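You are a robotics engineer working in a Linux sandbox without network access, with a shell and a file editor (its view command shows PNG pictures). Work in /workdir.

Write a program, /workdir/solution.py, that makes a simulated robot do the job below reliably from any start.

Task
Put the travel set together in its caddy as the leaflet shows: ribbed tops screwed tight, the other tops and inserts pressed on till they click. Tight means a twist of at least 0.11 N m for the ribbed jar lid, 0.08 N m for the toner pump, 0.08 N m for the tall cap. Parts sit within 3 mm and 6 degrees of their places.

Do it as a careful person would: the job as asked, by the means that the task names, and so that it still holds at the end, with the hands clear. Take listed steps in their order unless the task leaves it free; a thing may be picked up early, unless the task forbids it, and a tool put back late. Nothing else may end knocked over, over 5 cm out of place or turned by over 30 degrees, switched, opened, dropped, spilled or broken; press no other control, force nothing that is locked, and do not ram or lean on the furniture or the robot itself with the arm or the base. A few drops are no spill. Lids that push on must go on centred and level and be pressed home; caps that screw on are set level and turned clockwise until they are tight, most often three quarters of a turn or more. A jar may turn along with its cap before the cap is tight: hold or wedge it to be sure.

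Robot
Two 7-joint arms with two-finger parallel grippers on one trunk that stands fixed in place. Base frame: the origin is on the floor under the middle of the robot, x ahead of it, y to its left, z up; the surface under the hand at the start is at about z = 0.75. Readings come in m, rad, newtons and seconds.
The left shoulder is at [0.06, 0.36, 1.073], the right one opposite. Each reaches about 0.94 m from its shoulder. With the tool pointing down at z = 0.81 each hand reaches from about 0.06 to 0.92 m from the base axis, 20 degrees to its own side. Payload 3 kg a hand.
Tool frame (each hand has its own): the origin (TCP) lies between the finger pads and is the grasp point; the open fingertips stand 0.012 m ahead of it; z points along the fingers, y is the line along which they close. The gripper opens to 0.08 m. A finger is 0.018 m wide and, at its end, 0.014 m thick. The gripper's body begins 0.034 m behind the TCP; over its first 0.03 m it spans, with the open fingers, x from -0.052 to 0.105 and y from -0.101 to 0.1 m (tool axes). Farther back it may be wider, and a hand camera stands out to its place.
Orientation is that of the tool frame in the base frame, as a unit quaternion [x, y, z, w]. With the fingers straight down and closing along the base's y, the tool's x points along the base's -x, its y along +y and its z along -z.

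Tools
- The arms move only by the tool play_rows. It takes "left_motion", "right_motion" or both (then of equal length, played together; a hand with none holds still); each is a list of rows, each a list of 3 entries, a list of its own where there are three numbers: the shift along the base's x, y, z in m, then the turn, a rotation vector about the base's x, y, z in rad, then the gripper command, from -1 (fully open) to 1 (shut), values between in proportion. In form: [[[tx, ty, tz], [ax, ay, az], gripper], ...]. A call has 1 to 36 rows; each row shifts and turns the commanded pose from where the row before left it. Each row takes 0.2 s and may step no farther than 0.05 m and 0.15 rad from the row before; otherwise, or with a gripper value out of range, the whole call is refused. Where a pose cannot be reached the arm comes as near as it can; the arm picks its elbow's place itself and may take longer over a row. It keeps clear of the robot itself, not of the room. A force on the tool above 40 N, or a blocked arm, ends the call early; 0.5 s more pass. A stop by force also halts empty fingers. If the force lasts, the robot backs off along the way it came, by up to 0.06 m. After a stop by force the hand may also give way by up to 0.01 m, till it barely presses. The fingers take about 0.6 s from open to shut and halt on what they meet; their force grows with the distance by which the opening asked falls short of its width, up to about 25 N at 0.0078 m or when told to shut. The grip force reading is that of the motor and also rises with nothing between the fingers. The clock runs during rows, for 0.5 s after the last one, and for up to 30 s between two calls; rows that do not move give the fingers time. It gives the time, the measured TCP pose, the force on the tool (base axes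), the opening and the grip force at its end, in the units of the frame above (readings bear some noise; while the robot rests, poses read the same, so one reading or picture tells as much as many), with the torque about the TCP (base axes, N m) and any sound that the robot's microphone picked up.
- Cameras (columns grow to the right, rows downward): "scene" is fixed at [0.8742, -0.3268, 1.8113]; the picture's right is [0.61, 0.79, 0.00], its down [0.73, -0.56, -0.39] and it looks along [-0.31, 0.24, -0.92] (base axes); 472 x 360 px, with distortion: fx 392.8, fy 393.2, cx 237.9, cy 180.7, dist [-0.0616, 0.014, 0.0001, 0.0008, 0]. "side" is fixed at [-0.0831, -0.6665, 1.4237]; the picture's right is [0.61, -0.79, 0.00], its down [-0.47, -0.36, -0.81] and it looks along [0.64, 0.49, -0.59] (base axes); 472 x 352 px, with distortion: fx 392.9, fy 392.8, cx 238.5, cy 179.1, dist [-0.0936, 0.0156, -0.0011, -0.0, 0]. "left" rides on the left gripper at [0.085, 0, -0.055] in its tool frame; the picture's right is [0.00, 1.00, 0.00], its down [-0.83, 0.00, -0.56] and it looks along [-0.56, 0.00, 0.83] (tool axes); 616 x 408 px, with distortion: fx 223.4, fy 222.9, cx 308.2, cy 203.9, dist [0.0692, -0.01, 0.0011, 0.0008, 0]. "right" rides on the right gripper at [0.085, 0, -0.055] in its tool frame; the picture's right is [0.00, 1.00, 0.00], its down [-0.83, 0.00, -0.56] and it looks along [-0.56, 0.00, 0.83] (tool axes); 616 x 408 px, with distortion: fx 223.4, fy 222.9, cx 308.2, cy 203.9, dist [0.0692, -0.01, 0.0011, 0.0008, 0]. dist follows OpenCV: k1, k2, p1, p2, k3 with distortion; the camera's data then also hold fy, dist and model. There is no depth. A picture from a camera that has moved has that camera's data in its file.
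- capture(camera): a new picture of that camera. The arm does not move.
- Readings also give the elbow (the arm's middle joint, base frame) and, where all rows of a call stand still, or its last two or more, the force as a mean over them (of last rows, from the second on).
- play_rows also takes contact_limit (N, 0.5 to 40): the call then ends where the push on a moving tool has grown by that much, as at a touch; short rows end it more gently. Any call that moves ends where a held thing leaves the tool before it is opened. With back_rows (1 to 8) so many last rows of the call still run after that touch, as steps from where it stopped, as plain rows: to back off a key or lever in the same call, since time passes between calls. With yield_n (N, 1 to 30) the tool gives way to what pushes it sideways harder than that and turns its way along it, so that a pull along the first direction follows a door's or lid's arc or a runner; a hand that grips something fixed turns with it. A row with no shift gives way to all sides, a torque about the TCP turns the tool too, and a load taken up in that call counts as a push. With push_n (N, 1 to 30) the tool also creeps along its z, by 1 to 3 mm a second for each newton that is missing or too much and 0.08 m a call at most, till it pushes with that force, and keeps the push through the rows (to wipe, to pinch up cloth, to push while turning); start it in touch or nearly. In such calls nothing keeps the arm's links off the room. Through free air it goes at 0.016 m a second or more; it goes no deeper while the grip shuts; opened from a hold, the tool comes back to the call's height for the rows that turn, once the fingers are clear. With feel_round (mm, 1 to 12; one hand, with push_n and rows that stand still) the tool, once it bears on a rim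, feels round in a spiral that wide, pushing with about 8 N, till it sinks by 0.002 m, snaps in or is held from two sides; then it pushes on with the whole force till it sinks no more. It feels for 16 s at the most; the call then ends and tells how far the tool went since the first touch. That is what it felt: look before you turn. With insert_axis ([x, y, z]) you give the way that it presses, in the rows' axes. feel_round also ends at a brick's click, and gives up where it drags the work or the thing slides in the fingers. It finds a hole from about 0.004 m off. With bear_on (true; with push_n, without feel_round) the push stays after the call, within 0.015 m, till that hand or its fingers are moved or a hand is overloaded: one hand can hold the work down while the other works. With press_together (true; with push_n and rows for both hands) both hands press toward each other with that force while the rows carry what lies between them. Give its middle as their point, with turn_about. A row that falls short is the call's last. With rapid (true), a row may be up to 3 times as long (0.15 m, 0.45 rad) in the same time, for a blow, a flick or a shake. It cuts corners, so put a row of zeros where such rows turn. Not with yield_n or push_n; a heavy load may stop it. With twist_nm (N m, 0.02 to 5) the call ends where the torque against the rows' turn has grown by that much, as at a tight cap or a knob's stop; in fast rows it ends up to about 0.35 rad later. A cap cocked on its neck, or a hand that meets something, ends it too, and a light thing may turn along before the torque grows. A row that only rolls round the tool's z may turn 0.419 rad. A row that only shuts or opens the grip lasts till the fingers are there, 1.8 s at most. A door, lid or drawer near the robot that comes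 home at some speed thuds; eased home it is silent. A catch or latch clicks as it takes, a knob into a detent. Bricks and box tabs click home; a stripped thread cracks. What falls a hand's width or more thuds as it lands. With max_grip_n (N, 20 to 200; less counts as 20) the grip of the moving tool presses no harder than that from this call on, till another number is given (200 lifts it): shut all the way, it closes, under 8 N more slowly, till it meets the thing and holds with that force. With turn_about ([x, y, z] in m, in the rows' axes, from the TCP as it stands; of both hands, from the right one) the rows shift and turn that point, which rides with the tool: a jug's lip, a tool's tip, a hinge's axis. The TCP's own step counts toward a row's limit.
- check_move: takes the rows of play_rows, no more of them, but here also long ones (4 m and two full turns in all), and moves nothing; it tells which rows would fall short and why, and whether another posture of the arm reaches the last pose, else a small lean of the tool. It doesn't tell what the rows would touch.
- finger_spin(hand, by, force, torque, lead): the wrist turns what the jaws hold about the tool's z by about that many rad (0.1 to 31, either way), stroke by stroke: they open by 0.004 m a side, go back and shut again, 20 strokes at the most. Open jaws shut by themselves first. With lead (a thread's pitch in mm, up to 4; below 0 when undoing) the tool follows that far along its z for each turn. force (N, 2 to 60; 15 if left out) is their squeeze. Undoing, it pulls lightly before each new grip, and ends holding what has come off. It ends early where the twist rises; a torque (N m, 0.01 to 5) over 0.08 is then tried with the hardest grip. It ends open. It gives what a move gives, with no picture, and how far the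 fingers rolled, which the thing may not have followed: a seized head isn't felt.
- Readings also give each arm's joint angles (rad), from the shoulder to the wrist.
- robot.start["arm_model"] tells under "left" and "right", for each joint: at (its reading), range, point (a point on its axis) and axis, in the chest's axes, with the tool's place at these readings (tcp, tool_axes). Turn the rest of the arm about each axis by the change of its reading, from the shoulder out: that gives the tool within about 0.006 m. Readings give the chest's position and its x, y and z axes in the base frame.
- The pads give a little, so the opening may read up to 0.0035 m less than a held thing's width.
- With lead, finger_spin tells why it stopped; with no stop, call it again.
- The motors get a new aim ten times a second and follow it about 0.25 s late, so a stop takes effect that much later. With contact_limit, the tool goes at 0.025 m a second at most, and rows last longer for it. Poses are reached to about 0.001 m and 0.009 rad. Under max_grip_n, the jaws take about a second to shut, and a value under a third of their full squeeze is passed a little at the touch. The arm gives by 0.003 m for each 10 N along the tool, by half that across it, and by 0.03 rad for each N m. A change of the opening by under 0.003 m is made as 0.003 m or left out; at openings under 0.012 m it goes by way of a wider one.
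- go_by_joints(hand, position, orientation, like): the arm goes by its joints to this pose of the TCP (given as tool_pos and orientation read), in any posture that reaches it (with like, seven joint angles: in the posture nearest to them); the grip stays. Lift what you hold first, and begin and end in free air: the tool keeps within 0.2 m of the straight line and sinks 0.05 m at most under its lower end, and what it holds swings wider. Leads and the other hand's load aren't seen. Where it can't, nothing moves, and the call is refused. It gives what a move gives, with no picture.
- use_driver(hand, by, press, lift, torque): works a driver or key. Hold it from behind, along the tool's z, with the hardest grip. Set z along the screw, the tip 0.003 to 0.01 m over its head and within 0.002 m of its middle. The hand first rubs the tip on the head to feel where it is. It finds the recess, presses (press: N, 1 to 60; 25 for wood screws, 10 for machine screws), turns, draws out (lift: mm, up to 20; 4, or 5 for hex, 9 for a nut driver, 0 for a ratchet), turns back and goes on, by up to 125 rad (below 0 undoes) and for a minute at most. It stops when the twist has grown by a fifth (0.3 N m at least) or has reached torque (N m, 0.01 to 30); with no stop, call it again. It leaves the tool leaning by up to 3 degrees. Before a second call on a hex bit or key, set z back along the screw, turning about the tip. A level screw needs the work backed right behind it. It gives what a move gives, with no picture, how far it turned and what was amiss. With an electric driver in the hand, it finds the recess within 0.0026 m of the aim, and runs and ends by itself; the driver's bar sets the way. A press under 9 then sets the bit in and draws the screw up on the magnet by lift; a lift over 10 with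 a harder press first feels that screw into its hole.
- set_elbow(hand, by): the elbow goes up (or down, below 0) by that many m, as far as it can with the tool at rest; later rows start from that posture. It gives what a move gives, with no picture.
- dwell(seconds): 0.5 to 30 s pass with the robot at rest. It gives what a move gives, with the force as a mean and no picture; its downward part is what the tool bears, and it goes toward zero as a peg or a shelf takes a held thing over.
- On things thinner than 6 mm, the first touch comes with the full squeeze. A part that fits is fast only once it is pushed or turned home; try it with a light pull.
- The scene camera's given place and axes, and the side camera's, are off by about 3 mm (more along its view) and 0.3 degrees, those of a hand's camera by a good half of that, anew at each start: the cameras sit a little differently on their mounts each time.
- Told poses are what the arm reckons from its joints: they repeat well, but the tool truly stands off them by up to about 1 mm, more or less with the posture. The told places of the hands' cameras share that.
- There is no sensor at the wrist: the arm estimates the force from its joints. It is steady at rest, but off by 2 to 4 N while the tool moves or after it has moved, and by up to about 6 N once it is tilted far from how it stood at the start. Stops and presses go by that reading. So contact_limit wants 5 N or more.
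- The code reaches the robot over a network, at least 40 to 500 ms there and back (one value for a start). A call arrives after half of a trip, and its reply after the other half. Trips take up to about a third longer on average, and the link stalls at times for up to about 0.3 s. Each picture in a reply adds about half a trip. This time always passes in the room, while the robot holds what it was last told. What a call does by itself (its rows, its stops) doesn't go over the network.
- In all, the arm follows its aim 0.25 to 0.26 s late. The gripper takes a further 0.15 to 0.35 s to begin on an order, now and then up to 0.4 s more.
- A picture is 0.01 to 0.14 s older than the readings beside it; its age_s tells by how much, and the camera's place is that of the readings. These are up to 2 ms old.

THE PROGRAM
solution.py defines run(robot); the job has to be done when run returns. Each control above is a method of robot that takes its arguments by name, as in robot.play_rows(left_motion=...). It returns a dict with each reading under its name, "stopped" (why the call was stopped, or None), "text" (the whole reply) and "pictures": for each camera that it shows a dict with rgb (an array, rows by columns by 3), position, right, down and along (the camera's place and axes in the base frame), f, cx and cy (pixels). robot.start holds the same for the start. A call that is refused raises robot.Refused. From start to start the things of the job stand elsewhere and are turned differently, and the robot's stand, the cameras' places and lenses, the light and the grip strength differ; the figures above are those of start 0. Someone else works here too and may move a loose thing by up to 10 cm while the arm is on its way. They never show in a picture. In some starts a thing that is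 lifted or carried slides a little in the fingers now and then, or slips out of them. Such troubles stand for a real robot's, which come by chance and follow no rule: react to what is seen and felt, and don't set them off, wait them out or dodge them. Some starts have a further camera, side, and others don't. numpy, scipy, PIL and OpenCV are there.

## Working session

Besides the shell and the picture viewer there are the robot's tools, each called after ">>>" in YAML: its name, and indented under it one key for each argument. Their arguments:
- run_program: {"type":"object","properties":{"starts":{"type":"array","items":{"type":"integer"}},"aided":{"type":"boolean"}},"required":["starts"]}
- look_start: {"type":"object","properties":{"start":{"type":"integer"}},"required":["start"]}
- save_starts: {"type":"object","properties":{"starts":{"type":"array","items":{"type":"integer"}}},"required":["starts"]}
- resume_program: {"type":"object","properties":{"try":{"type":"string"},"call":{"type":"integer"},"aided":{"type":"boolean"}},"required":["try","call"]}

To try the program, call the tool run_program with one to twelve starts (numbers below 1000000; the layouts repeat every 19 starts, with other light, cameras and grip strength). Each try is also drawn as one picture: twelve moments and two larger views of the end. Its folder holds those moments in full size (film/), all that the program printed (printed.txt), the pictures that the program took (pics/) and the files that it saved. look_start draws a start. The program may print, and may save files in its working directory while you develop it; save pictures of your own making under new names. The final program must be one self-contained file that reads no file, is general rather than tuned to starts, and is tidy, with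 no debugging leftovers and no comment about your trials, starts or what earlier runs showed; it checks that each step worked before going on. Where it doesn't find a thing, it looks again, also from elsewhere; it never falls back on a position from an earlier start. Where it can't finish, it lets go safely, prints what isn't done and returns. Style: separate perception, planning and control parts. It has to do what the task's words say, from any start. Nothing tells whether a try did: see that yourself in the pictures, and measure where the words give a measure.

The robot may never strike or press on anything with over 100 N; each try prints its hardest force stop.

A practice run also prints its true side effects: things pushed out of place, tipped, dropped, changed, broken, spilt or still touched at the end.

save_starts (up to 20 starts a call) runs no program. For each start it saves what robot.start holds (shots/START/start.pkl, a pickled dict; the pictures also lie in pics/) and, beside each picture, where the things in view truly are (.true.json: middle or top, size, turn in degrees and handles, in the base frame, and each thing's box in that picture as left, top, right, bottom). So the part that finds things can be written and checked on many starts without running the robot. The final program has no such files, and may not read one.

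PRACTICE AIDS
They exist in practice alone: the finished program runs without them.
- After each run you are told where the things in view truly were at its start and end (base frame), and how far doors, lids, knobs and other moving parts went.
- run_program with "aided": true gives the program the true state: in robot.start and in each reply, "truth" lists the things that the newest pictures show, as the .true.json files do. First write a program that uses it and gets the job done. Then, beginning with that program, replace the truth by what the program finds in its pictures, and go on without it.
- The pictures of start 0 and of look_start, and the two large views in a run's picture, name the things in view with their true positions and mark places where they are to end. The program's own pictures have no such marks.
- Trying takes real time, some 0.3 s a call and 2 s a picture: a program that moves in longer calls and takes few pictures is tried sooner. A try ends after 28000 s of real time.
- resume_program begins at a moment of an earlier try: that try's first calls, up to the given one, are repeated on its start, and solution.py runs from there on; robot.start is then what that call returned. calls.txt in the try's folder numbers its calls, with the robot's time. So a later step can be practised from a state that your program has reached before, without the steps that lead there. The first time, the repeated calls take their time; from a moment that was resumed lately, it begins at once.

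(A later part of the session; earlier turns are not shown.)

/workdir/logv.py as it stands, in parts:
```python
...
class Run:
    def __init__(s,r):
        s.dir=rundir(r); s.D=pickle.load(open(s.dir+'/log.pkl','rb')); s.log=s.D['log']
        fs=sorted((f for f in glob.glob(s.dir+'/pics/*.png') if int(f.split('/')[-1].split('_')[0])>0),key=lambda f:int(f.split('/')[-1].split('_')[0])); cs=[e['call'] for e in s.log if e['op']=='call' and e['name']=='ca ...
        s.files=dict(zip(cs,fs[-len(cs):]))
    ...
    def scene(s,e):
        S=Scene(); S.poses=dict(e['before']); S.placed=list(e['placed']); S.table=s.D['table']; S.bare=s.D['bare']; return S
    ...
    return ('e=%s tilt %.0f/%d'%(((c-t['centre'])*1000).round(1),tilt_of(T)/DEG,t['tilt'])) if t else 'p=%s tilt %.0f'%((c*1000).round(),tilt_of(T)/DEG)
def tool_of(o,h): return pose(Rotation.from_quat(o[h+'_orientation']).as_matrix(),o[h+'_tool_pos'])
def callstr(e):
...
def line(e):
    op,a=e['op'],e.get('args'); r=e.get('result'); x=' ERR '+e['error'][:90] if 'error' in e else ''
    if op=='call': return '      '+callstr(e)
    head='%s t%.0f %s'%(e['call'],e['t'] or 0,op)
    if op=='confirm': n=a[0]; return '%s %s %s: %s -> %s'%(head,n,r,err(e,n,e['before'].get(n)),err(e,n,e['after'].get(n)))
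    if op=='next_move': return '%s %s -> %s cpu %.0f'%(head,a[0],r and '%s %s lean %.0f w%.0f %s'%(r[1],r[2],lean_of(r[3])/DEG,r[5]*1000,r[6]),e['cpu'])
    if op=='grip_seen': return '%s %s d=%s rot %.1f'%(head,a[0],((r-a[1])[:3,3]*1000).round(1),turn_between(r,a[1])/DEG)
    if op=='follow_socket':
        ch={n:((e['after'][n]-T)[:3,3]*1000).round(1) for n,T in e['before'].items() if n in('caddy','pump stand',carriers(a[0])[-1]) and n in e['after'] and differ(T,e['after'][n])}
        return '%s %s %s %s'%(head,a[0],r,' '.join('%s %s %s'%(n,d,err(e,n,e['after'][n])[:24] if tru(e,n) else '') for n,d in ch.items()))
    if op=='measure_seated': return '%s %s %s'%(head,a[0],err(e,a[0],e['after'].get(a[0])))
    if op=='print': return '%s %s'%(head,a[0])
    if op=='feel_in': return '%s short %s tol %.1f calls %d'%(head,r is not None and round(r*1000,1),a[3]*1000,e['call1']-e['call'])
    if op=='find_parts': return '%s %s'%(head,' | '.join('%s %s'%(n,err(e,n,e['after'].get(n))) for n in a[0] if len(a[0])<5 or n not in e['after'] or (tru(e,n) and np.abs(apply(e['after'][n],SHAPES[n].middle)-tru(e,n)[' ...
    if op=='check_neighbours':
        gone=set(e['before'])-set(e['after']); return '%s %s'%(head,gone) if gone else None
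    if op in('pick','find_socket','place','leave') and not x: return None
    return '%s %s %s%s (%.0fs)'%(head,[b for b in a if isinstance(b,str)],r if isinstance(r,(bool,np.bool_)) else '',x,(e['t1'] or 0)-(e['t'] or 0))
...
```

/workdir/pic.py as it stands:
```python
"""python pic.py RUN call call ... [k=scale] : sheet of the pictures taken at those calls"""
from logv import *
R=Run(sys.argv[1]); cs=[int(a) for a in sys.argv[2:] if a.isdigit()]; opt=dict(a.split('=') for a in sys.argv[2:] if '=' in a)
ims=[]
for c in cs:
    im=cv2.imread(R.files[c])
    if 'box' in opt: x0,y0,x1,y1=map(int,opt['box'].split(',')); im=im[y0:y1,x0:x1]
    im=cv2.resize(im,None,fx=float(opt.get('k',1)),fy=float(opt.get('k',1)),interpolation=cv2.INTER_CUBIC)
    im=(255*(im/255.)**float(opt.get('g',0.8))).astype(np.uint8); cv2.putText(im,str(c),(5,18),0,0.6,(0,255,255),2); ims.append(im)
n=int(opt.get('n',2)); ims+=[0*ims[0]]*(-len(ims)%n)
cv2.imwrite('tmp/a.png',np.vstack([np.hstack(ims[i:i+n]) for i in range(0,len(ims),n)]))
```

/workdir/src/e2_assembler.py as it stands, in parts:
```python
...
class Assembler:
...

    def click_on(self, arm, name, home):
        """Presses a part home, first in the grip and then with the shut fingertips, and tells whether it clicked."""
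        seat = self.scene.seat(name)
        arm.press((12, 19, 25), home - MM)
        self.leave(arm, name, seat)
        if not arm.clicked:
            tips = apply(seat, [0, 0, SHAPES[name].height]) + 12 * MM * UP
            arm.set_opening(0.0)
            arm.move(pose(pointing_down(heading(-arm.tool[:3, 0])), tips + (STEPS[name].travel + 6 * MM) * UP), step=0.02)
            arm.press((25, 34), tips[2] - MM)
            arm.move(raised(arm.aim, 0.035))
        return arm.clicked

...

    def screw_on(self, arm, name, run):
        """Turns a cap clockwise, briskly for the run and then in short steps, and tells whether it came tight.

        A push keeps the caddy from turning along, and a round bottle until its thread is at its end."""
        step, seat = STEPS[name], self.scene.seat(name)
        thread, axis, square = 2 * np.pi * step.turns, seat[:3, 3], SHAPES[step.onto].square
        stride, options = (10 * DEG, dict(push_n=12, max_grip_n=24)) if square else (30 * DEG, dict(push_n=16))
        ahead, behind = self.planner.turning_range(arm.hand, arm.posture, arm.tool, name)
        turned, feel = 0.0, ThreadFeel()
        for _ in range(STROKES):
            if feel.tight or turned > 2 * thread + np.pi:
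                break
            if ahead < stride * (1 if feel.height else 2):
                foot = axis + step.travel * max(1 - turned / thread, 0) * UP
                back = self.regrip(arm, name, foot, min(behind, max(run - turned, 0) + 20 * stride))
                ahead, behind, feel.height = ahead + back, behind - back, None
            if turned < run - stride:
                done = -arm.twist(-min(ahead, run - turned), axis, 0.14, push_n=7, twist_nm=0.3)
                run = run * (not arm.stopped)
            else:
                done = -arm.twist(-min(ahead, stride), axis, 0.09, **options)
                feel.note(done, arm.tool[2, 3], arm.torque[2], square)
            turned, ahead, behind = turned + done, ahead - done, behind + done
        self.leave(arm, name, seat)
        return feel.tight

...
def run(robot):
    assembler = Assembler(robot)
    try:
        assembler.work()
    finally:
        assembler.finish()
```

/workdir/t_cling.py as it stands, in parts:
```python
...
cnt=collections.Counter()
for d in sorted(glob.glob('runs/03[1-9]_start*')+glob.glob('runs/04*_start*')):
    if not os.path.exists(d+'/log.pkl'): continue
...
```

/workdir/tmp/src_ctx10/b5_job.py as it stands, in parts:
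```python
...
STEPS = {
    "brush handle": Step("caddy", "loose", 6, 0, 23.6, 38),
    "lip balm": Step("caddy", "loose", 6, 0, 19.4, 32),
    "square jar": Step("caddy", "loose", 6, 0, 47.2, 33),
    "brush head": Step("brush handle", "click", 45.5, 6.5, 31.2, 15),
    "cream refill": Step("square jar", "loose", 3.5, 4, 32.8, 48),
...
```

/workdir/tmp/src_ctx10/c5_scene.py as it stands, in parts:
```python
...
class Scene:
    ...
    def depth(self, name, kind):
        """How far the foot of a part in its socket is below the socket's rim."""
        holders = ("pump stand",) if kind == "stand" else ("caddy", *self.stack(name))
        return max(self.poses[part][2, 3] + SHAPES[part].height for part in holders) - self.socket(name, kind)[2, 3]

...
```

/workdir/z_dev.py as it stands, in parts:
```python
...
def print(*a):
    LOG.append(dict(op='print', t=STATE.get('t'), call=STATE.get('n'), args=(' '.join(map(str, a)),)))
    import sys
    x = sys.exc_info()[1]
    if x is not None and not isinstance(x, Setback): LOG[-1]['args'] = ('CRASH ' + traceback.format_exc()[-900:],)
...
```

```bash
cd /workdir && cat > t_feel.py <<'EOF'
from logv import *
for d in sorted(glob.glob('runs/03[3-9]_start*')+glob.glob('runs/04*_start*')):
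    if not os.path.exists(d+'/log.pkl'): continue
    r=d.split('/')[1].replace('_start','_')
    if r=='035_58': continue
    R=Run(r); calls={e['call']:e for e in R.log if e['op']=='call' and 'call' in e}
    for e in R.log:
        if e['op']=='next_move' and e.get('result'): name=e['result'][1]
        if e['op']=='insert': kind=e['args'][1]
        if e['op']=='feel_in' and e.get('result') is not None and e['result']>=e['args'][3]:
            S=R.scene(e); h=e['args'][0]; rest=e['args'][1]
            zs=[round((calls[c]['reply'][h+'_tool_pos'][2]-rest[2,3])*1000,1) for c in range(e['call']+1,e['call1']+1,2)]
            nxt=[x for x in R.log if x['op'] in('click_on','screw_on','feel_in','print') and x['call']>=e['call1']][0]
            print(r,e['call'],name,kind,'entry %.1f tol %.1f'%((S.depth(name,kind)-STEPS[name].travel)*1000,e['args'][3]*1000),zs,'->',nxt['op'],nxt['args'][0][:50] if nxt['op']=='print' else '')
EOF
timeout 500 python t_feel.py
```

```text
033_3 236 talc shaker seat entry 16.4 tol 5.7 [np.float64(21.1), np.float64(21.1), np.float64(21.2), np.float64(21.3), np.float64(21.3), np.float64(21.0), np.float64(21.1)] -> feel_in 
033_3 255 talc shaker seat entry 16.4 tol 5.8 [np.float64(21.2), np.float64(21.3), np.float64(21.1), np.float64(21.3), np.float64(21.4), np.float64(21.4), np.float64(21.4)] -> feel_in 
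033_3 274 talc shaker seat entry 16.4 tol 5.7 [np.float64(21.3), np.float64(21.2), np.float64(21.3), np.float64(21.3), np.float64(21.5), np.float64(21.1), np.float64(21.2)] -> print Setback: the talc shaker does not go in.
033_42 264 roller bottle seat entry 16.4 tol 5.7 [np.float64(27.1), np.float64(27.5), np.float64(27.4), np.float64(27.3), np.float64(27.5), np.float64(27.5), np.float64(27.3)] -> feel_in 
033_44 610 narrow cover seat entry 18.5 tol 2.0 [np.float64(17.9), np.float64(18.1), np.float64(17.9), np.float64(17.8), np.float64(17.7), np.float64(17.8), np.float64(17.9)] -> feel_in 
033_44 631 narrow cover seat entry 18.5 tol 2.0 [np.float64(17.6), np.float64(17.8), np.float64(18.0), np.float64(17.8), np.float64(17.8), np.float64(17.9), np.float64(17.9)] -> feel_in 
033_44 652 narrow cover seat entry 18.5 tol 2.0 [np.float64(17.3), np.float64(17.3), np.float64(17.1), np.float64(17.4), np.float64(17.2), np.float64(17.3), np.float64(17.2)] -> print Setback: the narrow cover does not go in.
033_44 687 narrow cover seat entry 18.5 tol 2.0 [np.float64(20.2), np.float64(20.2), np.float64(19.9), np.float64(20.0), np.float64(19.9), np.float64(20.0), np.float64(20.2)] -> feel_in 
033_44 709 narrow cover seat entry 18.5 tol 2.0 [np.float64(19.0), np.float64(19.2), np.float64(19.3), np.float64(19.1), np.float64(19.0), np.float64(19.0), np.float64(19.3)] -> feel_in 
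033_44 731 narrow cover seat entry 18.5 tol 2.0 [np.float64(19.6), np.float64(19.5), np.float64(19.7), np.float64(19.5), np.float64(19.5), np.float64(19.3), np.float64(19.6)] -> print Setback: the narrow cover does not go in.
033_44 766 narrow cover seat entry 18.5 tol 2.0 [np.float64(20.6), np.float64(20.8), np.float64(20.7), np.float64(20.5), np.float64(20.6), np.float64(20.5), np.float64(20.5)] -> feel_in 
033_44 787 narrow cover seat entry 18.5 tol 2.0 [np.float64(19.1), np.float64(19.0), np.float64(18.9), np.float64(19.0), np.float64(19.0), np.float64(19.2), np.float64(19.0)] -> feel_in 
033_44 809 narrow cover seat entry 18.5 tol 2.0 [np.float64(19.7), np.float64(19.7), np.float64(19.7), np.float64(19.8), np.float64(19.8), np.float64(19.8), np.float64(19.6)] -> print Setback: the narrow cover does not go in.
033_44 844 narrow cover seat entry 18.5 tol 2.0 [np.float64(19.4), np.float64(19.3), np.float64(19.0), np.float64(19.4), np.float64(19.2), np.float64(19.3), np.float64(19.4)] -> feel_in 
033_44 866 narrow cover seat entry 18.5 tol 2.0 [np.float64(18.5), np.float64(18.4), np.float64(18.6), np.float64(18.5), np.float64(18.6), np.float64(18.6), np.float64(18.6)] -> feel_in 
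033_44 887 narrow cover seat entry 18.5 tol 2.0 [np.float64(18.6), np.float64(18.5), np.float64(18.5), np.float64(18.4), np.float64(18.6), np.float64(18.7), np.float64(18.5)] -> print Setback: the narrow cover does not go in.
033_44 925 narrow cover seat entry 18.5 tol 2.0 [np.float64(17.6), np.float64(17.6), np.float64(17.4), np.float64(17.5), np.float64(17.9), np.float64(17.5), np.float64(17.6)] -> feel_in 
033_44 946 narrow cover seat entry 18.5 tol 2.0 [np.float64(18.1), np.float64(18.2), np.float64(17.9), np.float64(18.2), np.float64(18.3), np.float64(18.2), np.float64(17.9)] -> feel_in 
033_44 968 narrow cover seat entry 18.5 tol 2.0 [np.float64(20.4), np.float64(20.0), np.float64(20.4), np.float64(20.4), np.float64(20.2), np.float64(20.5), np.float64(20.3)] -> print Setback: the narrow cover does not go in.
033_44 1003 narrow cover seat entry 18.5 tol 2.0 [np.float64(18.8), np.float64(19.0), np.float64(18.7), np.float64(18.9), np.float64(19.0), np.float64(18.8), np.float64(18.9)] -> feel_in 
033_44 1026 narrow cover seat entry 18.5 tol 2.0 [np.float64(19.2), np.float64(19.3), np.float64(19.0), np.float64(19.3), np.float64(18.9), np.float64(19.2), np.float64(19.2)] -> feel_in 
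033_44 1048 narrow cover seat entry 18.5 tol 2.0 [np.float64(19.0), np.float64(19.1), np.float64(19.2), np.float64(19.1), np.float64(19.1), np.float64(19.1), np.float64(19.2)] -> print Setback: the narrow cover does not go in.
033_44 1084 narrow cover seat entry 18.5 tol 2.0 [np.float64(20.4), np.float64(20.6), np.float64(20.1), np.float64(20.4), np.float64(20.3), np.float64(20.2), np.float64(20.2)] -> feel_in 
033_44 1106 narrow cover seat entry 18.5 tol 2.0 [np.float64(19.6), np.float64(19.7), np.float64(19.6), np.float64(19.5), np.float64(19.7), np.float64(19.5), np.float64(19.5)] -> feel_in 
033_44 1128 narrow cover seat entry 18.5 tol 2.0 [np.float64(19.9), np.float64(20.1), np.float64(19.8), np.float64(19.8), np.float64(19.9), np.float64(20.1), np.float64(20.2)] -> print Setback: the narrow cover does not go in.
033_44 1165 narrow cover seat entry 18.5 tol 2.0 [np.float64(20.6), np.float64(20.8), np.float64(20.6), np.float64(20.9), np.float64(20.5), np.float64(20.7), np.float64(20.7)] -> feel_in 
033_44 1186 narrow cover seat entry 18.5 tol 2.0 [np.float64(19.5), np.float64(19.3), np.float64(19.2), np.float64(19.2), np.float64(19.1), np.float64(19.1), np.float64(19.5)] -> feel_in 
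033_44 1207 narrow cover seat entry 18.5 tol 2.0 [np.float64(19.4), np.float64(19.4), np.float64(19.3), np.float64(19.4), np.float64(19.2), np.float64(19.4), np.float64(19.5)] -> print Setback: the narrow cover does not go in.
033_44 1243 narrow cover seat entry 18.5 tol 2.0 [np.float64(19.7), np.float64(19.6), np.float64(19.5), np.float64(19.5), np.float64(19.7), np.float64(19.4), np.float64(19.5)] -> feel_in 
033_44 1264 narrow cover seat entry 18.5 tol 2.0 [np.float64(19.7), np.float64(19.6), np.float64(19.3), np.float64(19.6), np.float64(19.4), np.float64(19.3), np.float64(19.6)] -> feel_in 
033_44 1285 narrow cover seat entry 18.5 tol 2.0 [np.float64(19.8), np.float64(20.0), np.float64(20.0), np.float64(19.8), np.float64(19.8), np.float64(19.6), np.float64(19.8)] -> print Setback: the narrow cover does not go in.
033_44 1320 narrow cover seat entry 18.5 tol 2.0 [np.float64(17.5), np.float64(17.7), np.float64(17.7), np.float64(17.6), np.float64(17.7), np.float64(17.7), np.float64(17.8)] -> feel_in 
033_44 1342 narrow cover seat entry 18.5 tol 2.0 [np.float64(19.3), np.float64(19.4), np.float64(19.5), np.float64(19.3), np.float64(19.4), np.float64(19.3), np.float64(19.5)] -> feel_in 
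033_44 1363 narrow cover seat entry 18.5 tol 2.0 [np.float64(19.6), np.float64(19.5), np.float64(19.5), np.float64(19.6), np.float64(19.6), np.float64(19.7), np.float64(19.5)] -> print Setback: the narrow cover does not go in.
033_44 1401 narrow cover seat entry 18.5 tol 2.0 [np.float64(17.7), np.float64(17.6), np.float64(17.7), np.float64(17.7), np.float64(17.6), np.float64(17.6), np.float64(17.8)] -> feel_in 
033_44 1422 narrow cover seat entry 18.5 tol 2.0 [np.float64(18.3), np.float64(18.3), np.float64(18.3), np.float64(18.2), np.float64(18.3), np.float64(18.3), np.float64(18.3)] -> feel_in 
033_44 1443 narrow cover seat entry 18.5 tol 2.0 [np.float64(18.1), np.float64(18.1), np.float64(18.2), np.float64(18.2), np.float64(18.2), np.float64(18.3), np.float64(18.1)] -> print Setback: the narrow cover does not go in.
033_44 1480 narrow cover seat entry 18.5 tol 2.0 [np.float64(18.8), np.float64(18.8), np.float64(18.5), np.float64(18.9), np.float64(18.7), np.float64(18.9), np.float64(18.8)] -> feel_in 
033_44 1501 narrow cover seat entry 18.5 tol 2.0 [np.float64(18.8), np.float64(18.7), np.float64(18.7), np.float64(18.8), np.float64(18.8), np.float64(18.7), np.float64(18.5)] -> feel_in 
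033_44 1523 narrow cover seat entry 18.5 tol 2.0 [np.float64(18.9), np.float64(18.6), np.float64(19.0), np.float64(18.6), np.float64(18.8), np.float64(18.6), np.float64(18.6)] -> print Setback: the narrow cover does not go in.
033_44 1562 narrow cover seat entry 18.5 tol 2.0 [np.float64(18.1), np.float64(18.1), np.float64(18.1), np.float64(18.1), np.float64(18.0), np.float64(18.1), np.float64(18.2)] -> feel_in 
033_44 1583 narrow cover seat entry 18.5 tol 2.0 [np.float64(18.2), np.float64(18.5), np.float64(18.5), np.float64(18.3), np.float64(18.5), np.float64(18.4), np.float64(18.4)] -> feel_in 
033_44 1604 narrow cover seat entry 18.5 tol 2.0 [np.float64(18.0), np.float64(18.0), np.float64(18.2), np.float64(17.9), np.float64(18.2), np.float64(18.2), np.float64(17.9)] -> print Setback: the narrow cover does not go in.
033_44 1639 narrow cover seat entry 18.5 tol 2.0 [np.float64(18.0), np.float64(18.1), np.float64(18.0), np.float64(18.2), np.float64(18.0), np.float64(18.1), np.float64(17.9)] -> feel_in 
033_44 1660 narrow cover seat entry 18.5 tol 2.0 [np.float64(17.7), np.float64(17.9), np.float64(17.7), np.float64(17.7), np.float64(17.9), np.float64(17.7), np.float64(17.8)] -> feel_in 
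033_44 1681 narrow cover seat entry 18.5 tol 2.0 [np.float64(18.0), np.float64(18.1), np.float64(18.1), np.float64(18.1), np.float64(18.1), np.float64(18.1), np.float64(17.9)] -> print Setback: the narrow cover does not go in.
033_44 1732 narrow cover seat entry 18.5 tol 2.0 [np.float64(19.8), np.float64(20.0), np.float64(19.9), np.float64(19.9), np.float64(19.9), np.float64(20.0), np.float64(20.0)] -> feel_in 
033_44 1753 narrow cover seat entry 18.5 tol 2.0 [np.float64(19.6), np.float64(19.8), np.float64(19.7), np.float64(19.8), np.float64(19.5), np.float64(19.6), np.float64(19.3)] -> feel_in 
033_44 1774 narrow cover seat entry 18.5 tol 2.0 [np.float64(19.5), np.float64(19.6), np.float64(19.7), np.float64(19.6), np.float64(19.6), np.float64(19.6), np.float64(19.5)] -> print Setback: the narrow cover does not go in.
033_44 1809 narrow cover seat entry 18.5 tol 2.0 [np.float64(19.3), np.float64(19.4), np.float64(19.2), np.float64(19.3), np.float64(19.3), np.float64(19.3), np.float64(19.4)] -> feel_in 
033_44 1830 narrow cover seat entry 18.5 tol 2.0 [np.float64(18.7), np.float64(18.7), np.float64(18.8), np.float64(18.7), np.float64(18.8), np.float64(18.7), np.float64(18.6)] -> feel_in 
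033_44 1851 narrow cover seat entry 18.5 tol 2.0 [np.float64(19.5), np.float64(19.5), np.float64(19.3), np.float64(19.4), np.float64(19.2), np.float64(19.6), np.float64(19.4)] -> print Setback: the narrow cover does not go in.
033_44 1888 narrow cover seat entry 18.5 tol 2.0 [np.float64(18.0), np.float64(18.0), np.float64(18.0), np.float64(18.1), np.float64(17.9), np.float64(18.0), np.float64(18.1)] -> feel_in 
033_44 1910 narrow cover seat entry 18.5 tol 2.0 [np.float64(18.1), np.float64(18.1), np.float64(18.3), np.float64(18.1), np.float64(18.1), np.float64(18.1), np.float64(18.2)] -> feel_in 
033_44 1931 narrow cover seat entry 18.5 tol 2.0 [np.float64(18.1), np.float64(18.2), np.float64(18.2), np.float64(18.2), np.float64(18.0), np.float64(18.3), np.float64(18.1)] -> print Setback: the narrow cover does not go in.
033_44 1969 narrow cover seat entry 18.5 tol 2.0 [np.float64(17.9), np.float64(17.6), np.float64(17.9), np.float64(17.8), np.float64(17.8), np.float64(17.7), np.float64(17.9)] -> feel_in 
033_44 1990 narrow cover seat entry 18.5 tol 2.0 [np.float64(18.2), np.float64(18.1), np.float64(18.4), np.float64(18.2), np.float64(18.2), np.float64(18.3), np.float64(18.3)] -> feel_in 
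033_44 2011 narrow cover seat entry 18.5 tol 2.0 [np.float64(18.1), np.float64(18.2), np.float64(18.2), np.float64(18.2), np.float64(18.1), np.float64(18.2), np.float64(18.3)] -> print Setback: the narrow cover does not go in.
033_44 2049 narrow cover seat entry 18.5 tol 2.0 [np.float64(19.7), np.float64(19.9), np.float64(19.5), np.float64(19.6), np.float64(19.7), np.float64(19.8), np.float64(19.7)] -> feel_in 
033_44 2070 narrow cover seat entry 18.5 tol 2.0 [np.float64(19.5), np.float64(19.4), np.float64(19.2), np.float64(19.4), np.float64(19.4), np.float64(19.1), np.float64(19.0)] -> feel_in 
033_44 2091 narrow cover seat entry 18.5 tol 2.0 [np.float64(19.2), np.float64(19.4), np.float64(19.3), np.float64(19.5), np.float64(19.5), np.float64(19.4), np.float64(19.3)] -> print Setback: the narrow cover does not go in.
033_44 2130 narrow cover seat entry 18.5 tol 2.0 [np.float64(19.7), np.float64(19.6), np.float64(19.6), np.float64(19.9), np.float64(19.6), np.float64(19.6), np.float64(19.6)] -> feel_in 
033_44 2152 narrow cover seat entry 18.5 tol 2.0 [np.float64(19.7), np.float64(19.7), np.float64(19.7), np.float64(19.8), np.float64(19.5), np.float64(19.8), np.float64(19.8)] -> feel_in 
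033_44 2173 narrow cover seat entry 18.5 tol 2.0 [np.float64(19.6), np.float64(19.5), np.float64(19.4), np.float64(19.5), np.float64(19.6), np.float64(19.4), np.float64(19.5)] -> print Setback: the narrow cover does not go in.
033_44 2209 narrow cover seat entry 18.5 tol 2.0 [np.float64(17.9), np.float64(17.9), np.float64(17.8), np.float64(17.8), np.float64(17.9), np.float64(17.7), np.float64(17.7)] -> feel_in 
033_44 2231 narrow cover seat entry 18.5 tol 2.0 [np.float64(18.0), np.float64(18.0), np.float64(18.1), np.float64(18.0), np.float64(18.1), np.float64(18.1), np.float64(18.2)] -> feel_in 
033_44 2253 narrow cover seat entry 18.5 tol 2.0 [np.float64(17.4), np.float64(17.4), np.float64(17.3), np.float64(17.4), np.float64(17.5), np.float64(17.4), np.float64(17.3)] -> print Setback: the narrow cover does not go in.
033_44 2291 narrow cover seat entry 18.5 tol 2.0 [np.float64(19.3), np.float64(19.5), np.float64(19.4), np.float64(19.4), np.float64(19.6), np.float64(19.6), np.float64(19.5)] -> feel_in 
033_44 2312 narrow cover seat entry 18.5 tol 2.0 [np.float64(19.1), np.float64(19.2), np.float64(19.2), np.float64(19.1), np.float64(19.2), np.float64(19.1), np.float64(19.1)] -> feel_in 
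033_44 2333 narrow cover seat entry 18.5 tol 2.0 [np.float64(19.5), np.float64(19.5), np.float64(19.6), np.float64(19.6), np.float64(19.7), np.float64(19.4), np.float64(19.6)] -> print Setback: the narrow cover does not go in.
033_44 2370 narrow cover seat entry 18.5 tol 2.0 [np.float64(20.2), np.float64(20.1), np.float64(20.2), np.float64(20.3), np.float64(20.0), np.float64(19.9), np.float64(20.2)] -> feel_in 
033_44 2391 narrow cover seat entry 18.5 tol 2.0 [np.float64(19.3), np.float64(19.2), np.float64(19.4), np.float64(19.2), np.float64(19.3), np.float64(19.2), np.float64(19.5)] -> feel_in 
033_44 2412 narrow cover seat entry 18.5 tol 2.0 [np.float64(18.8), np.float64(18.7), np.float64(18.7), np.float64(18.9), np.float64(18.9), np.float64(18.7), np.float64(18.9)] -> print Setback: the narrow cover does not go in.
033_44 2448 narrow cover seat entry 18.5 tol 2.0 [np.float64(20.3), np.float64(20.4), np.float64(20.2), np.float64(20.4), np.float64(20.5), np.float64(20.2), np.float64(20.3)] -> feel_in 
033_44 2469 narrow cover seat entry 18.5 tol 2.0 [np.float64(18.9), np.float64(19.0), np.float64(18.9), np.float64(18.9), np.float64(18.7), np.float64(18.9), np.float64(19.0)] -> feel_in 
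< truncated lines 76-165 >
....0 [np.float64(20.7), np.float64(20.6), np.float64(20.5), np.float64(20.5), np.float64(20.6), np.float64(20.6), np.float64(20.5)] -> feel_in 
033_46 1977 narrow cover seat entry 18.5 tol 2.0 [np.float64(20.3), np.float64(20.4), np.float64(20.3), np.float64(20.2), np.float64(20.4), np.float64(20.4), np.float64(20.2)] -> print Setback: the narrow cover does not go in.
033_46 2016 narrow cover seat entry 18.5 tol 2.0 [np.float64(16.8), np.float64(16.7), np.float64(16.8), np.float64(16.8), np.float64(16.6), np.float64(16.7), np.float64(16.7)] -> feel_in 
033_46 2037 narrow cover seat entry 18.5 tol 2.0 [np.float64(16.7), np.float64(16.7), np.float64(16.7), np.float64(16.6), np.float64(16.8), np.float64(16.8), np.float64(16.5)] -> feel_in 
033_46 2058 narrow cover seat entry 18.5 tol 2.0 [np.float64(16.9), np.float64(16.8), np.float64(17.0), np.float64(16.9), np.float64(16.8), np.float64(16.9), np.float64(16.8)] -> print Setback: the narrow cover does not go in.
033_46 2093 narrow cover seat entry 18.5 tol 2.0 [np.float64(17.7), np.float64(17.9), np.float64(17.9), np.float64(17.9), np.float64(17.9), np.float64(17.8), np.float64(17.8)] -> feel_in 
033_46 2114 narrow cover seat entry 18.5 tol 2.0 [np.float64(18.1), np.float64(18.2), np.float64(18.2), np.float64(18.3), np.float64(18.2), np.float64(18.2), np.float64(18.1)] -> feel_in 
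033_46 2135 narrow cover seat entry 18.5 tol 2.0 [np.float64(18.0), np.float64(18.1), np.float64(17.8), np.float64(18.1), np.float64(17.8), np.float64(18.0), np.float64(18.0)] -> print Setback: the narrow cover does not go in.
033_46 2170 narrow cover seat entry 18.5 tol 2.0 [np.float64(17.4), np.float64(17.2), np.float64(17.3), np.float64(17.4), np.float64(17.3), np.float64(17.3), np.float64(17.4)] -> feel_in 
033_46 2191 narrow cover seat entry 18.5 tol 2.0 [np.float64(19.2), np.float64(19.2), np.float64(19.2), np.float64(19.3), np.float64(19.1), np.float64(19.3), np.float64(19.4)] -> feel_in 
033_46 2212 narrow cover seat entry 18.5 tol 2.0 [np.float64(19.2), np.float64(19.3), np.float64(19.2), np.float64(19.3), np.float64(19.2), np.float64(19.3), np.float64(19.3)] -> print Setback: the narrow cover does not go in.
033_46 2250 narrow cover seat entry 18.5 tol 2.0 [np.float64(19.3), np.float64(19.4), np.float64(19.2), np.float64(19.1), np.float64(19.4), np.float64(19.3), np.float64(19.2)] -> feel_in 
033_46 2271 narrow cover seat entry 18.5 tol 2.0 [np.float64(18.5), np.float64(18.6), np.float64(18.5), np.float64(18.6), np.float64(18.5), np.float64(18.4), np.float64(18.6)] -> feel_in 
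033_46 2292 narrow cover seat entry 18.5 tol 2.0 [np.float64(18.3), np.float64(18.3), np.float64(18.2), np.float64(18.4), np.float64(18.0), np.float64(18.3), np.float64(18.2)] -> print Setback: the narrow cover does not go in.
033_46 2327 narrow cover seat entry 18.5 tol 2.0 [np.float64(17.7), np.float64(17.8), np.float64(18.1), np.float64(17.8), np.float64(17.9), np.float64(17.8), np.float64(18.0)] -> feel_in 
033_46 2348 narrow cover seat entry 18.5 tol 2.0 [np.float64(17.9), np.float64(17.8), np.float64(17.7), np.float64(17.9), np.float64(17.9), np.float64(17.7), np.float64(17.7)] -> feel_in 
033_46 2369 narrow cover seat entry 18.5 tol 2.0 [np.float64(17.7), np.float64(17.9), np.float64(17.8), np.float64(17.7), np.float64(17.7), np.float64(17.7), np.float64(17.9)] -> print Setback: the narrow cover does not go in.
033_46 2404 narrow cover seat entry 18.5 tol 2.0 [np.float64(18.0), np.float64(18.0), np.float64(18.1), np.float64(17.8), np.float64(18.1), np.float64(18.0), np.float64(18.0)] -> feel_in 
033_46 2425 narrow cover seat entry 18.5 tol 2.0 [np.float64(18.3), np.float64(18.4), np.float64(18.5), np.float64(18.3), np.float64(18.4), np.float64(18.4), np.float64(18.3)] -> feel_in 
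033_46 2446 narrow cover seat entry 18.5 tol 2.0 [np.float64(18.1), np.float64(18.2), np.float64(18.2), np.float64(18.1), np.float64(18.0), np.float64(18.1), np.float64(18.1)] -> print Setback: the narrow cover does not go in.
033_46 2482 narrow cover seat entry 18.5 tol 2.0 [np.float64(17.8), np.float64(17.5), np.float64(17.7), np.float64(17.7), np.float64(17.6), np.float64(17.5), np.float64(17.8)] -> feel_in 
033_46 2503 narrow cover seat entry 18.5 tol 2.0 [np.float64(17.5), np.float64(17.6), np.float64(17.7), np.float64(17.6), np.float64(17.6), np.float64(17.7), np.float64(17.6)] -> feel_in 
033_46 2524 narrow cover seat entry 18.5 tol 2.0 [np.float64(17.7), np.float64(17.6), np.float64(17.6), np.float64(17.8), np.float64(17.7), np.float64(17.6), np.float64(17.8)] -> print Setback: the narrow cover does not go in.
033_46 2564 narrow cover seat entry 18.5 tol 2.0 [np.float64(18.4), np.float64(18.2), np.float64(18.4), np.float64(18.4), np.float64(18.2), np.float64(18.2), np.float64(18.4)] -> feel_in 
033_46 2585 narrow cover seat entry 18.5 tol 2.0 [np.float64(17.1), np.float64(17.1), np.float64(17.5), np.float64(17.4), np.float64(17.2), np.float64(17.4), np.float64(17.2)] -> feel_in 
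033_46 2606 narrow cover seat entry 18.5 tol 2.0 [np.float64(19.7), np.float64(19.7), np.float64(19.6), np.float64(19.3), np.float64(19.4), np.float64(19.5), np.float64(19.4)] -> print Setback: the narrow cover does not go in.
033_46 2642 narrow cover seat entry 18.5 tol 2.0 [np.float64(18.6), np.float64(18.9), np.float64(18.6), np.float64(18.9), np.float64(18.7), np.float64(18.7), np.float64(18.7)] -> feel_in 
033_46 2663 narrow cover seat entry 18.5 tol 2.0 [np.float64(18.5), np.float64(18.5), np.float64(18.4), np.float64(18.7), np.float64(18.7), np.float64(18.5), np.float64(18.5)] -> feel_in 
033_46 2684 narrow cover seat entry 18.5 tol 2.0 [np.float64(18.6), np.float64(18.8), np.float64(18.5), np.float64(18.9), np.float64(18.8), np.float64(18.8), np.float64(18.6)] -> print Setback: the narrow cover does not go in.
033_46 2720 narrow cover seat entry 18.5 tol 2.0 [np.float64(17.0), np.float64(17.1), np.float64(17.0), np.float64(16.9), np.float64(16.8), np.float64(17.1), np.float64(16.8)] -> feel_in 
033_46 2741 narrow cover seat entry 18.5 tol 2.0 [np.float64(16.8), np.float64(16.9), np.float64(16.9), np.float64(17.0), np.float64(16.9), np.float64(17.2), np.float64(16.8)] -> feel_in 
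033_46 2762 narrow cover seat entry 18.5 tol 2.0 [np.float64(17.2), np.float64(17.2), np.float64(16.9), np.float64(17.1), np.float64(16.8), np.float64(17.0), np.float64(17.2)] -> print Setback: the narrow cover does not go in.
033_46 2797 narrow cover seat entry 18.5 tol 2.0 [np.float64(17.3), np.float64(17.4), np.float64(17.5), np.float64(17.5), np.float64(17.5), np.float64(17.6), np.float64(17.5)] -> feel_in 
033_46 2818 narrow cover seat entry 18.5 tol 2.0 [np.float64(17.0), np.float64(17.0), np.float64(17.1), np.float64(17.1), np.float64(17.1), np.float64(17.1), np.float64(17.1)] -> feel_in 
033_46 2839 narrow cover seat entry 18.5 tol 2.0 [np.float64(17.6), np.float64(17.6), np.float64(17.4), np.float64(17.5), np.float64(17.4), np.float64(17.5), np.float64(17.5)] -> print Setback: the narrow cover does not go in.
033_46 2874 narrow cover seat entry 18.5 tol 2.0 [np.float64(17.9), np.float64(17.9), np.float64(18.1), np.float64(18.0), np.float64(18.2), np.float64(18.1), np.float64(18.2)] -> feel_in 
033_46 2895 narrow cover seat entry 18.5 tol 2.0 [np.float64(17.9), np.float64(18.2), np.float64(18.2), np.float64(18.1), np.float64(18.0), np.float64(18.2), np.float64(17.9)] -> feel_in 
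033_46 2916 narrow cover seat entry 18.5 tol 2.0 [np.float64(18.1), np.float64(18.0), np.float64(17.9), np.float64(17.8), np.float64(17.8), np.float64(17.8), np.float64(18.0)] -> print Setback: the narrow cover does not go in.
033_46 2952 narrow cover seat entry 18.5 tol 2.0 [np.float64(18.3), np.float64(18.3), np.float64(18.1), np.float64(18.0), np.float64(18.3), np.float64(18.2), np.float64(18.1)] -> feel_in 
033_46 2973 narrow cover seat entry 18.5 tol 2.0 [np.float64(18.2), np.float64(18.1), np.float64(18.2), np.float64(17.9), np.float64(18.0), np.float64(18.0), np.float64(18.1)] -> feel_in 
033_46 2994 narrow cover seat entry 18.5 tol 2.0 [np.float64(18.0), np.float64(18.2), np.float64(18.0), np.float64(18.2), np.float64(18.3), np.float64(18.4), np.float64(18.2)] -> print Setback: the narrow cover does not go in.
033_46 3031 narrow cover seat entry 18.5 tol 2.0 [np.float64(19.5), np.float64(19.7), np.float64(19.3), np.float64(19.7), np.float64(19.4), np.float64(19.5), np.float64(19.5)] -> feel_in 
033_46 3052 narrow cover seat entry 18.5 tol 2.0 [np.float64(19.1), np.float64(19.2), np.float64(19.2), np.float64(19.1), np.float64(19.1), np.float64(19.0), np.float64(19.2)] -> feel_in 
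033_46 3073 narrow cover seat entry 18.5 tol 2.0 [np.float64(18.9), np.float64(19.3), np.float64(19.0), np.float64(19.3), np.float64(19.2), np.float64(18.9), np.float64(19.1)] -> print Setback: the narrow cover does not go in.
033_46 3109 narrow cover seat entry 18.5 tol 2.0 [np.float64(20.1), np.float64(20.3), np.float64(20.1), np.float64(20.3), np.float64(20.2), np.float64(20.0), np.float64(20.3)] -> feel_in 
033_46 3130 narrow cover seat entry 18.5 tol 2.0 [np.float64(19.4), np.float64(19.6), np.float64(19.3), np.float64(19.5), np.float64(19.6), np.float64(19.5), np.float64(19.5)] -> feel_in 
033_46 3151 narrow cover seat entry 18.5 tol 2.0 [np.float64(19.8), np.float64(19.8), np.float64(20.0), np.float64(19.9), np.float64(19.8), np.float64(19.9), np.float64(19.9)] -> print Setback: the narrow cover does not go in.
033_46 3186 narrow cover seat entry 18.5 tol 2.0 [np.float64(19.6), np.float64(19.7), np.float64(19.6), np.float64(19.6), np.float64(19.7), np.float64(19.8), np.float64(19.6)] -> feel_in 
033_46 3207 narrow cover seat entry 18.5 tol 2.0 [np.float64(19.7), np.float64(19.6), np.float64(19.5), np.float64(19.8), np.float64(19.5), np.float64(19.7), np.float64(19.6)] -> feel_in 
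033_46 3228 narrow cover seat entry 18.5 tol 2.0 [np.float64(19.3), np.float64(19.3), np.float64(19.3), np.float64(19.4), np.float64(19.4), np.float64(19.3), np.float64(19.4)] -> print Setback: the narrow cover does not go in.
033_46 3263 narrow cover seat entry 18.5 tol 2.0 [np.float64(17.1), np.float64(17.1), np.float64(17.2), np.float64(17.3), np.float64(17.3), np.float64(17.3), np.float64(17.2)] -> feel_in 
033_46 3284 narrow cover seat entry 18.5 tol 2.0 [np.float64(16.9), np.float64(17.2), np.float64(17.0), np.float64(17.2), np.float64(17.4), np.float64(17.2), np.float64(17.3)] -> feel_in 
033_46 3305 narrow cover seat entry 18.5 tol 2.0 [np.float64(17.5), np.float64(17.4), np.float64(17.4), np.float64(17.4), np.float64(17.5), np.float64(17.4), np.float64(17.3)] -> print Setback: the narrow cover does not go in.
033_46 3340 narrow cover seat entry 18.5 tol 2.0 [np.float64(19.8), np.float64(20.1), np.float64(19.9), np.float64(20.0), np.float64(19.9), np.float64(20.2), np.float64(20.0)] -> feel_in 
033_46 3361 narrow cover seat entry 18.5 tol 2.0 [np.float64(20.2), np.float64(20.0), np.float64(20.1), np.float64(20.3), np.float64(20.3), np.float64(20.1), np.float64(20.2)] -> feel_in 
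033_46 3382 narrow cover seat entry 18.5 tol 2.0 [np.float64(20.1), np.float64(19.9), np.float64(19.8), np.float64(19.9), np.float64(20.1), np.float64(20.0), np.float64(20.1)] -> print Setback: the narrow cover does not go in.
033_46 3417 narrow cover seat entry 18.5 tol 2.0 [np.float64(17.7), np.float64(17.6), np.float64(17.6), np.float64(17.8), np.float64(17.5), np.float64(17.5), np.float64(17.8)] -> feel_in 
033_46 3438 narrow cover seat entry 18.5 tol 2.0 [np.float64(17.6), np.float64(17.6), np.float64(17.7), np.float64(17.8), np.float64(17.8), np.float64(17.8), np.float64(17.7)] -> feel_in 
033_46 3459 narrow cover seat entry 18.5 tol 2.0 [np.float64(17.8), np.float64(17.8), np.float64(17.8), np.float64(17.8), np.float64(17.7), np.float64(17.8), np.float64(17.8)] -> print Setback: the narrow cover does not go in.
033_46 3494 narrow cover seat entry 18.5 tol 2.0 [np.float64(17.8), np.float64(17.7), np.float64(17.7), np.float64(17.7), np.float64(17.7), np.float64(17.9), np.float64(17.7)] -> feel_in 
033_46 3515 narrow cover seat entry 18.5 tol 2.0 [np.float64(17.9), np.float64(17.4), np.float64(17.6), np.float64(17.5), np.float64(17.6), np.float64(17.7), np.float64(17.7)] -> feel_in 
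033_46 3536 narrow cover seat entry 18.5 tol 2.0 [np.float64(17.5), np.float64(17.6), np.float64(17.5), np.float64(17.5), np.float64(17.4), np.float64(17.5), np.float64(17.4)] -> print Setback: the narrow cover does not go in.
033_46 3571 narrow cover seat entry 18.5 tol 2.0 [np.float64(18.3), np.float64(18.4), np.float64(18.2), np.float64(18.3), np.float64(18.3), np.float64(18.4), np.float64(18.2)] -> feel_in 
033_46 3592 narrow cover seat entry 18.5 tol 2.0 [np.float64(18.3), np.float64(18.1), np.float64(18.2), np.float64(18.2), np.float64(18.2), np.float64(18.1), np.float64(18.3)] -> feel_in 
033_46 3613 narrow cover seat entry 18.5 tol 2.0 [np.float64(18.2), np.float64(18.1), np.float64(18.1), np.float64(18.1), np.float64(18.4), np.float64(18.1), np.float64(18.4)] -> print Setback: the narrow cover does not go in.
033_55 322 sifter seat entry 4.4 tol 2.0 [np.float64(5.5), np.float64(4.8), np.float64(5.2), np.float64(4.9), np.float64(5.0), np.float64(5.0), np.float64(4.8)] -> feel_in 
033_55 343 sifter seat entry 4.4 tol 2.0 [np.float64(4.7), np.float64(4.2), np.float64(4.6), np.float64(4.1), np.float64(4.9), np.float64(4.7), np.float64(4.3)] -> feel_in 
033_55 364 sifter seat entry 4.4 tol 2.0 [np.float64(3.7), np.float64(3.6), np.float64(3.8), np.float64(3.8), np.float64(3.9), np.float64(4.0), np.float64(3.7)] -> print Setback: the sifter does not go in.
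034_55 545 narrow cover seat entry 18.5 tol 2.0 [np.float64(5.0), np.float64(4.8), np.float64(5.8), np.float64(2.3), np.float64(2.1), np.float64(2.2), np.float64(2.1)] -> click_on 
035_62 396 toner pump seat entry 65.1 tol 2.0 [np.float64(3.1), np.float64(2.9), np.float64(2.9), np.float64(2.8), np.float64(3.0), np.float64(3.0), np.float64(2.9)] -> print Setback: the place for the toner pump is not to be
035_62 455 toner pump stand entry 53.0 tol 17.3 [np.float64(69.1), np.float64(69.4), np.float64(69.5), np.float64(69.5), np.float64(69.5), np.float64(69.5), np.float64(69.3)] -> feel_in 
035_62 474 toner pump stand entry 53.0 tol 17.3 [np.float64(69.3), np.float64(69.7), np.float64(69.5), np.float64(69.4), np.float64(69.2), np.float64(69.6), np.float64(69.6)] -> feel_in 
035_62 493 toner pump stand entry 53.0 tol 17.3 [np.float64(69.4), np.float64(69.6), np.float64(69.4), np.float64(69.4), np.float64(69.4), np.float64(69.4), np.float64(69.5)] -> print Setback: the toner pump does not go in.
035_68 137 brush head seat entry 1.8 tol 0.9 [np.float64(1.7), np.float64(1.5), np.float64(1.5), np.float64(1.4), np.float64(1.6), np.float64(2.0), np.float64(1.5)] -> click_on 
035_70 256 wide cover seat entry 19.1 tol 2.0 [np.float64(16.7), np.float64(16.8), np.float64(16.7), np.float64(16.8), np.float64(16.9), np.float64(16.9), np.float64(16.8)] -> print Setback: the wide cover is upside down.
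```

```bash
cd /workdir && python - <<'EOF'
import cv2,numpy as np,subprocess
out=[]
for r,cs in (('35_68',[191,374]),('35_70',[221,247])):
    subprocess.run(['python','pic.py',r,*map(str,cs),'box=158,130,458,400','k=1.5','n=2']); out.append(cv2.imread('tmp/a.png'))
cv2.imwrite('tmp/b.png',np.vstack(out))
EOF
python logv.py 35_69 168 206 c | grep -v capture | cut -c1-150 | tail -26
```

```text
      183 t393 play l n2 d=[0. 0. 0.] -> [701.7  86.6 808.6] yaw 137 lean 0.3 F=[0 1 0] Mz 0.10 w56.8 g0  
      184 t401 play l n36 d=[0.1 0.8 0. ] -> [701.6  87.2 808.2] yaw 62 lean 0.1 F=[-1  0  1] Mz -0.03 w56.8 g0  
      185 t402 play l n1 d=[ 0.6 -0.4  0.8] conta=8-> [701.9  87.5 809.3] yaw 62 lean 0.2 F=[0 1 1] Mz -0.06 w56.8 g0  
      186 t404 play l n2 d=[0. 0. 0.] -> [702.6  87.5 809.3] yaw 62 lean 0.1 F=[0 0 1] Mz -0.07 w47.3 g30  
      187 t412 play l n30 d=[ 0.2 -0.3  0. ] push_=7 twist=0.3-> [702.2  86.7 807.2] yaw -173 lean 0.2 F=[-3  2  7] Mz 0.05 w47.3 g30  
      188 t413 play l n2 d=[-0. -0.  0.] push_=12-> [702.4  86.7 807. ] yaw 177 lean 0.2 F=[-3  3 13] Mz 0.07 w47.3 g30  
      189 t414 play l n2 d=[-0.  0.  0.] push_=12-> [702.5  86.8 807. ] yaw 167 lean 0.1 F=[-3  3 10] Mz 0.09 w47.3 g30  
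      190 t416 play l n2 d=[-0.  0.  0.] push_=12-> [702.6  86.9 806.9] yaw 158 lean 0.2 F=[-3  3 10] Mz 0.15 w47.3 g30  
      191 t417 play l n2 d=[-0.  0.  0.] push_=12-> [702.7  87.2 806.8] yaw 148 lean 0.1 F=[-4  3 13] Mz 0.23 w47.3 g30  
      192 t418 play l n2 d=[-0.  0.  0.] push_=12-> [703.   86.9 806. ] yaw 138 lean 0.2 F=[0 1 8] Mz 0.27 w47.3 g30  
      193 t419 play l n1 d=[0.  0.  4.8] -> [702.5  86.8 806. ] yaw 138 lean 0.2 F=[2 0 0] Mz 0.16 w46.9 g29  
      194 t421 play l n2 d=[0. 0. 0.] -> [702.5  87.9 806.7] yaw 137 lean 0.2 F=[0 1 0] Mz -0.04 w79.9 g0  
      195 t423 play l n2 d=[0. 0. 0.] -> [702.5  87.8 806.7] yaw 137 lean 0.2 F=[0 1 0] Mz -0.05 w57.1 g0  
      196 t429 play l n25 d=[0.1 0.5 0. ] -> [702.4  86.8 806.4] yaw -23 lean 0.2 F=[0 0 1] Mz 0.03 w57.1 g0  
      197 t430 play l n1 d=[ 0.  -0.1  1.5] conta=8-> [702.6  87.2 808. ] yaw -23 lean 0.2 F=[0 1 1] Mz 0.03 w57.1 g0  
      198 t432 play l n2 d=[0. 0. 0.] -> [702.4  87.1 808.2] yaw -23 lean 0.0 F=[1 0 2] Mz 0.04 w46.6 g30  
      199 t433 play l n2 d=[ 0. -0.  0.] push_=12-> [703.3  87.6 807.9] yaw -32 lean 0.3 F=[-3  1 11] Mz 0.56 w46.6 g30  
      200 t434 play l n2 d=[ 0. -0.  0.] push_=12-> [703.7  87.1 806.9] yaw -41 lean 0.3 F=[1 0 9] Mz 0.60 w47.3 g30  
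      201 t435 play l n1 d=[0.  0.  4.8] -> [702.9  85.7 806.8] yaw -42 lean 0.2 F=[ 0 -2  1] Mz 0.50 w47.3 g30  
      202 t437 play l n2 d=[0. 0. 0.] -> [702.2  87.2 806.7] yaw -43 lean 0.3 F=[0 1 0] Mz 0.06 w79.2 g0  
      203 t438 play l n2 d=[ 0.   0.1 45. ] -> [702.   87.5 851.4] yaw -43 lean 0.3 F=[0 1 0] Mz -0.11 w79.2 g0  
      204 t440 play l n2 d=[0. 0. 0.] -> [702.1  87.3 851.3] yaw -43 lean 0.3 F=[0 1 1] Mz -0.12 w39.1 g0  
205 t440 measure_seated jar lid e=[-0.2  0.6  0.2] tilt 1/0
205 t440 follow_socket jar lid False 
205 t440 square_up ['left', 'jar lid']  (14s)
      206 t443 play l n2 d=[0. 0. 0.] -> [702.   87.3 851.3] yaw -43 lean 0.3 F=[0 1 1] Mz -0.12 w65.3 g0  
```

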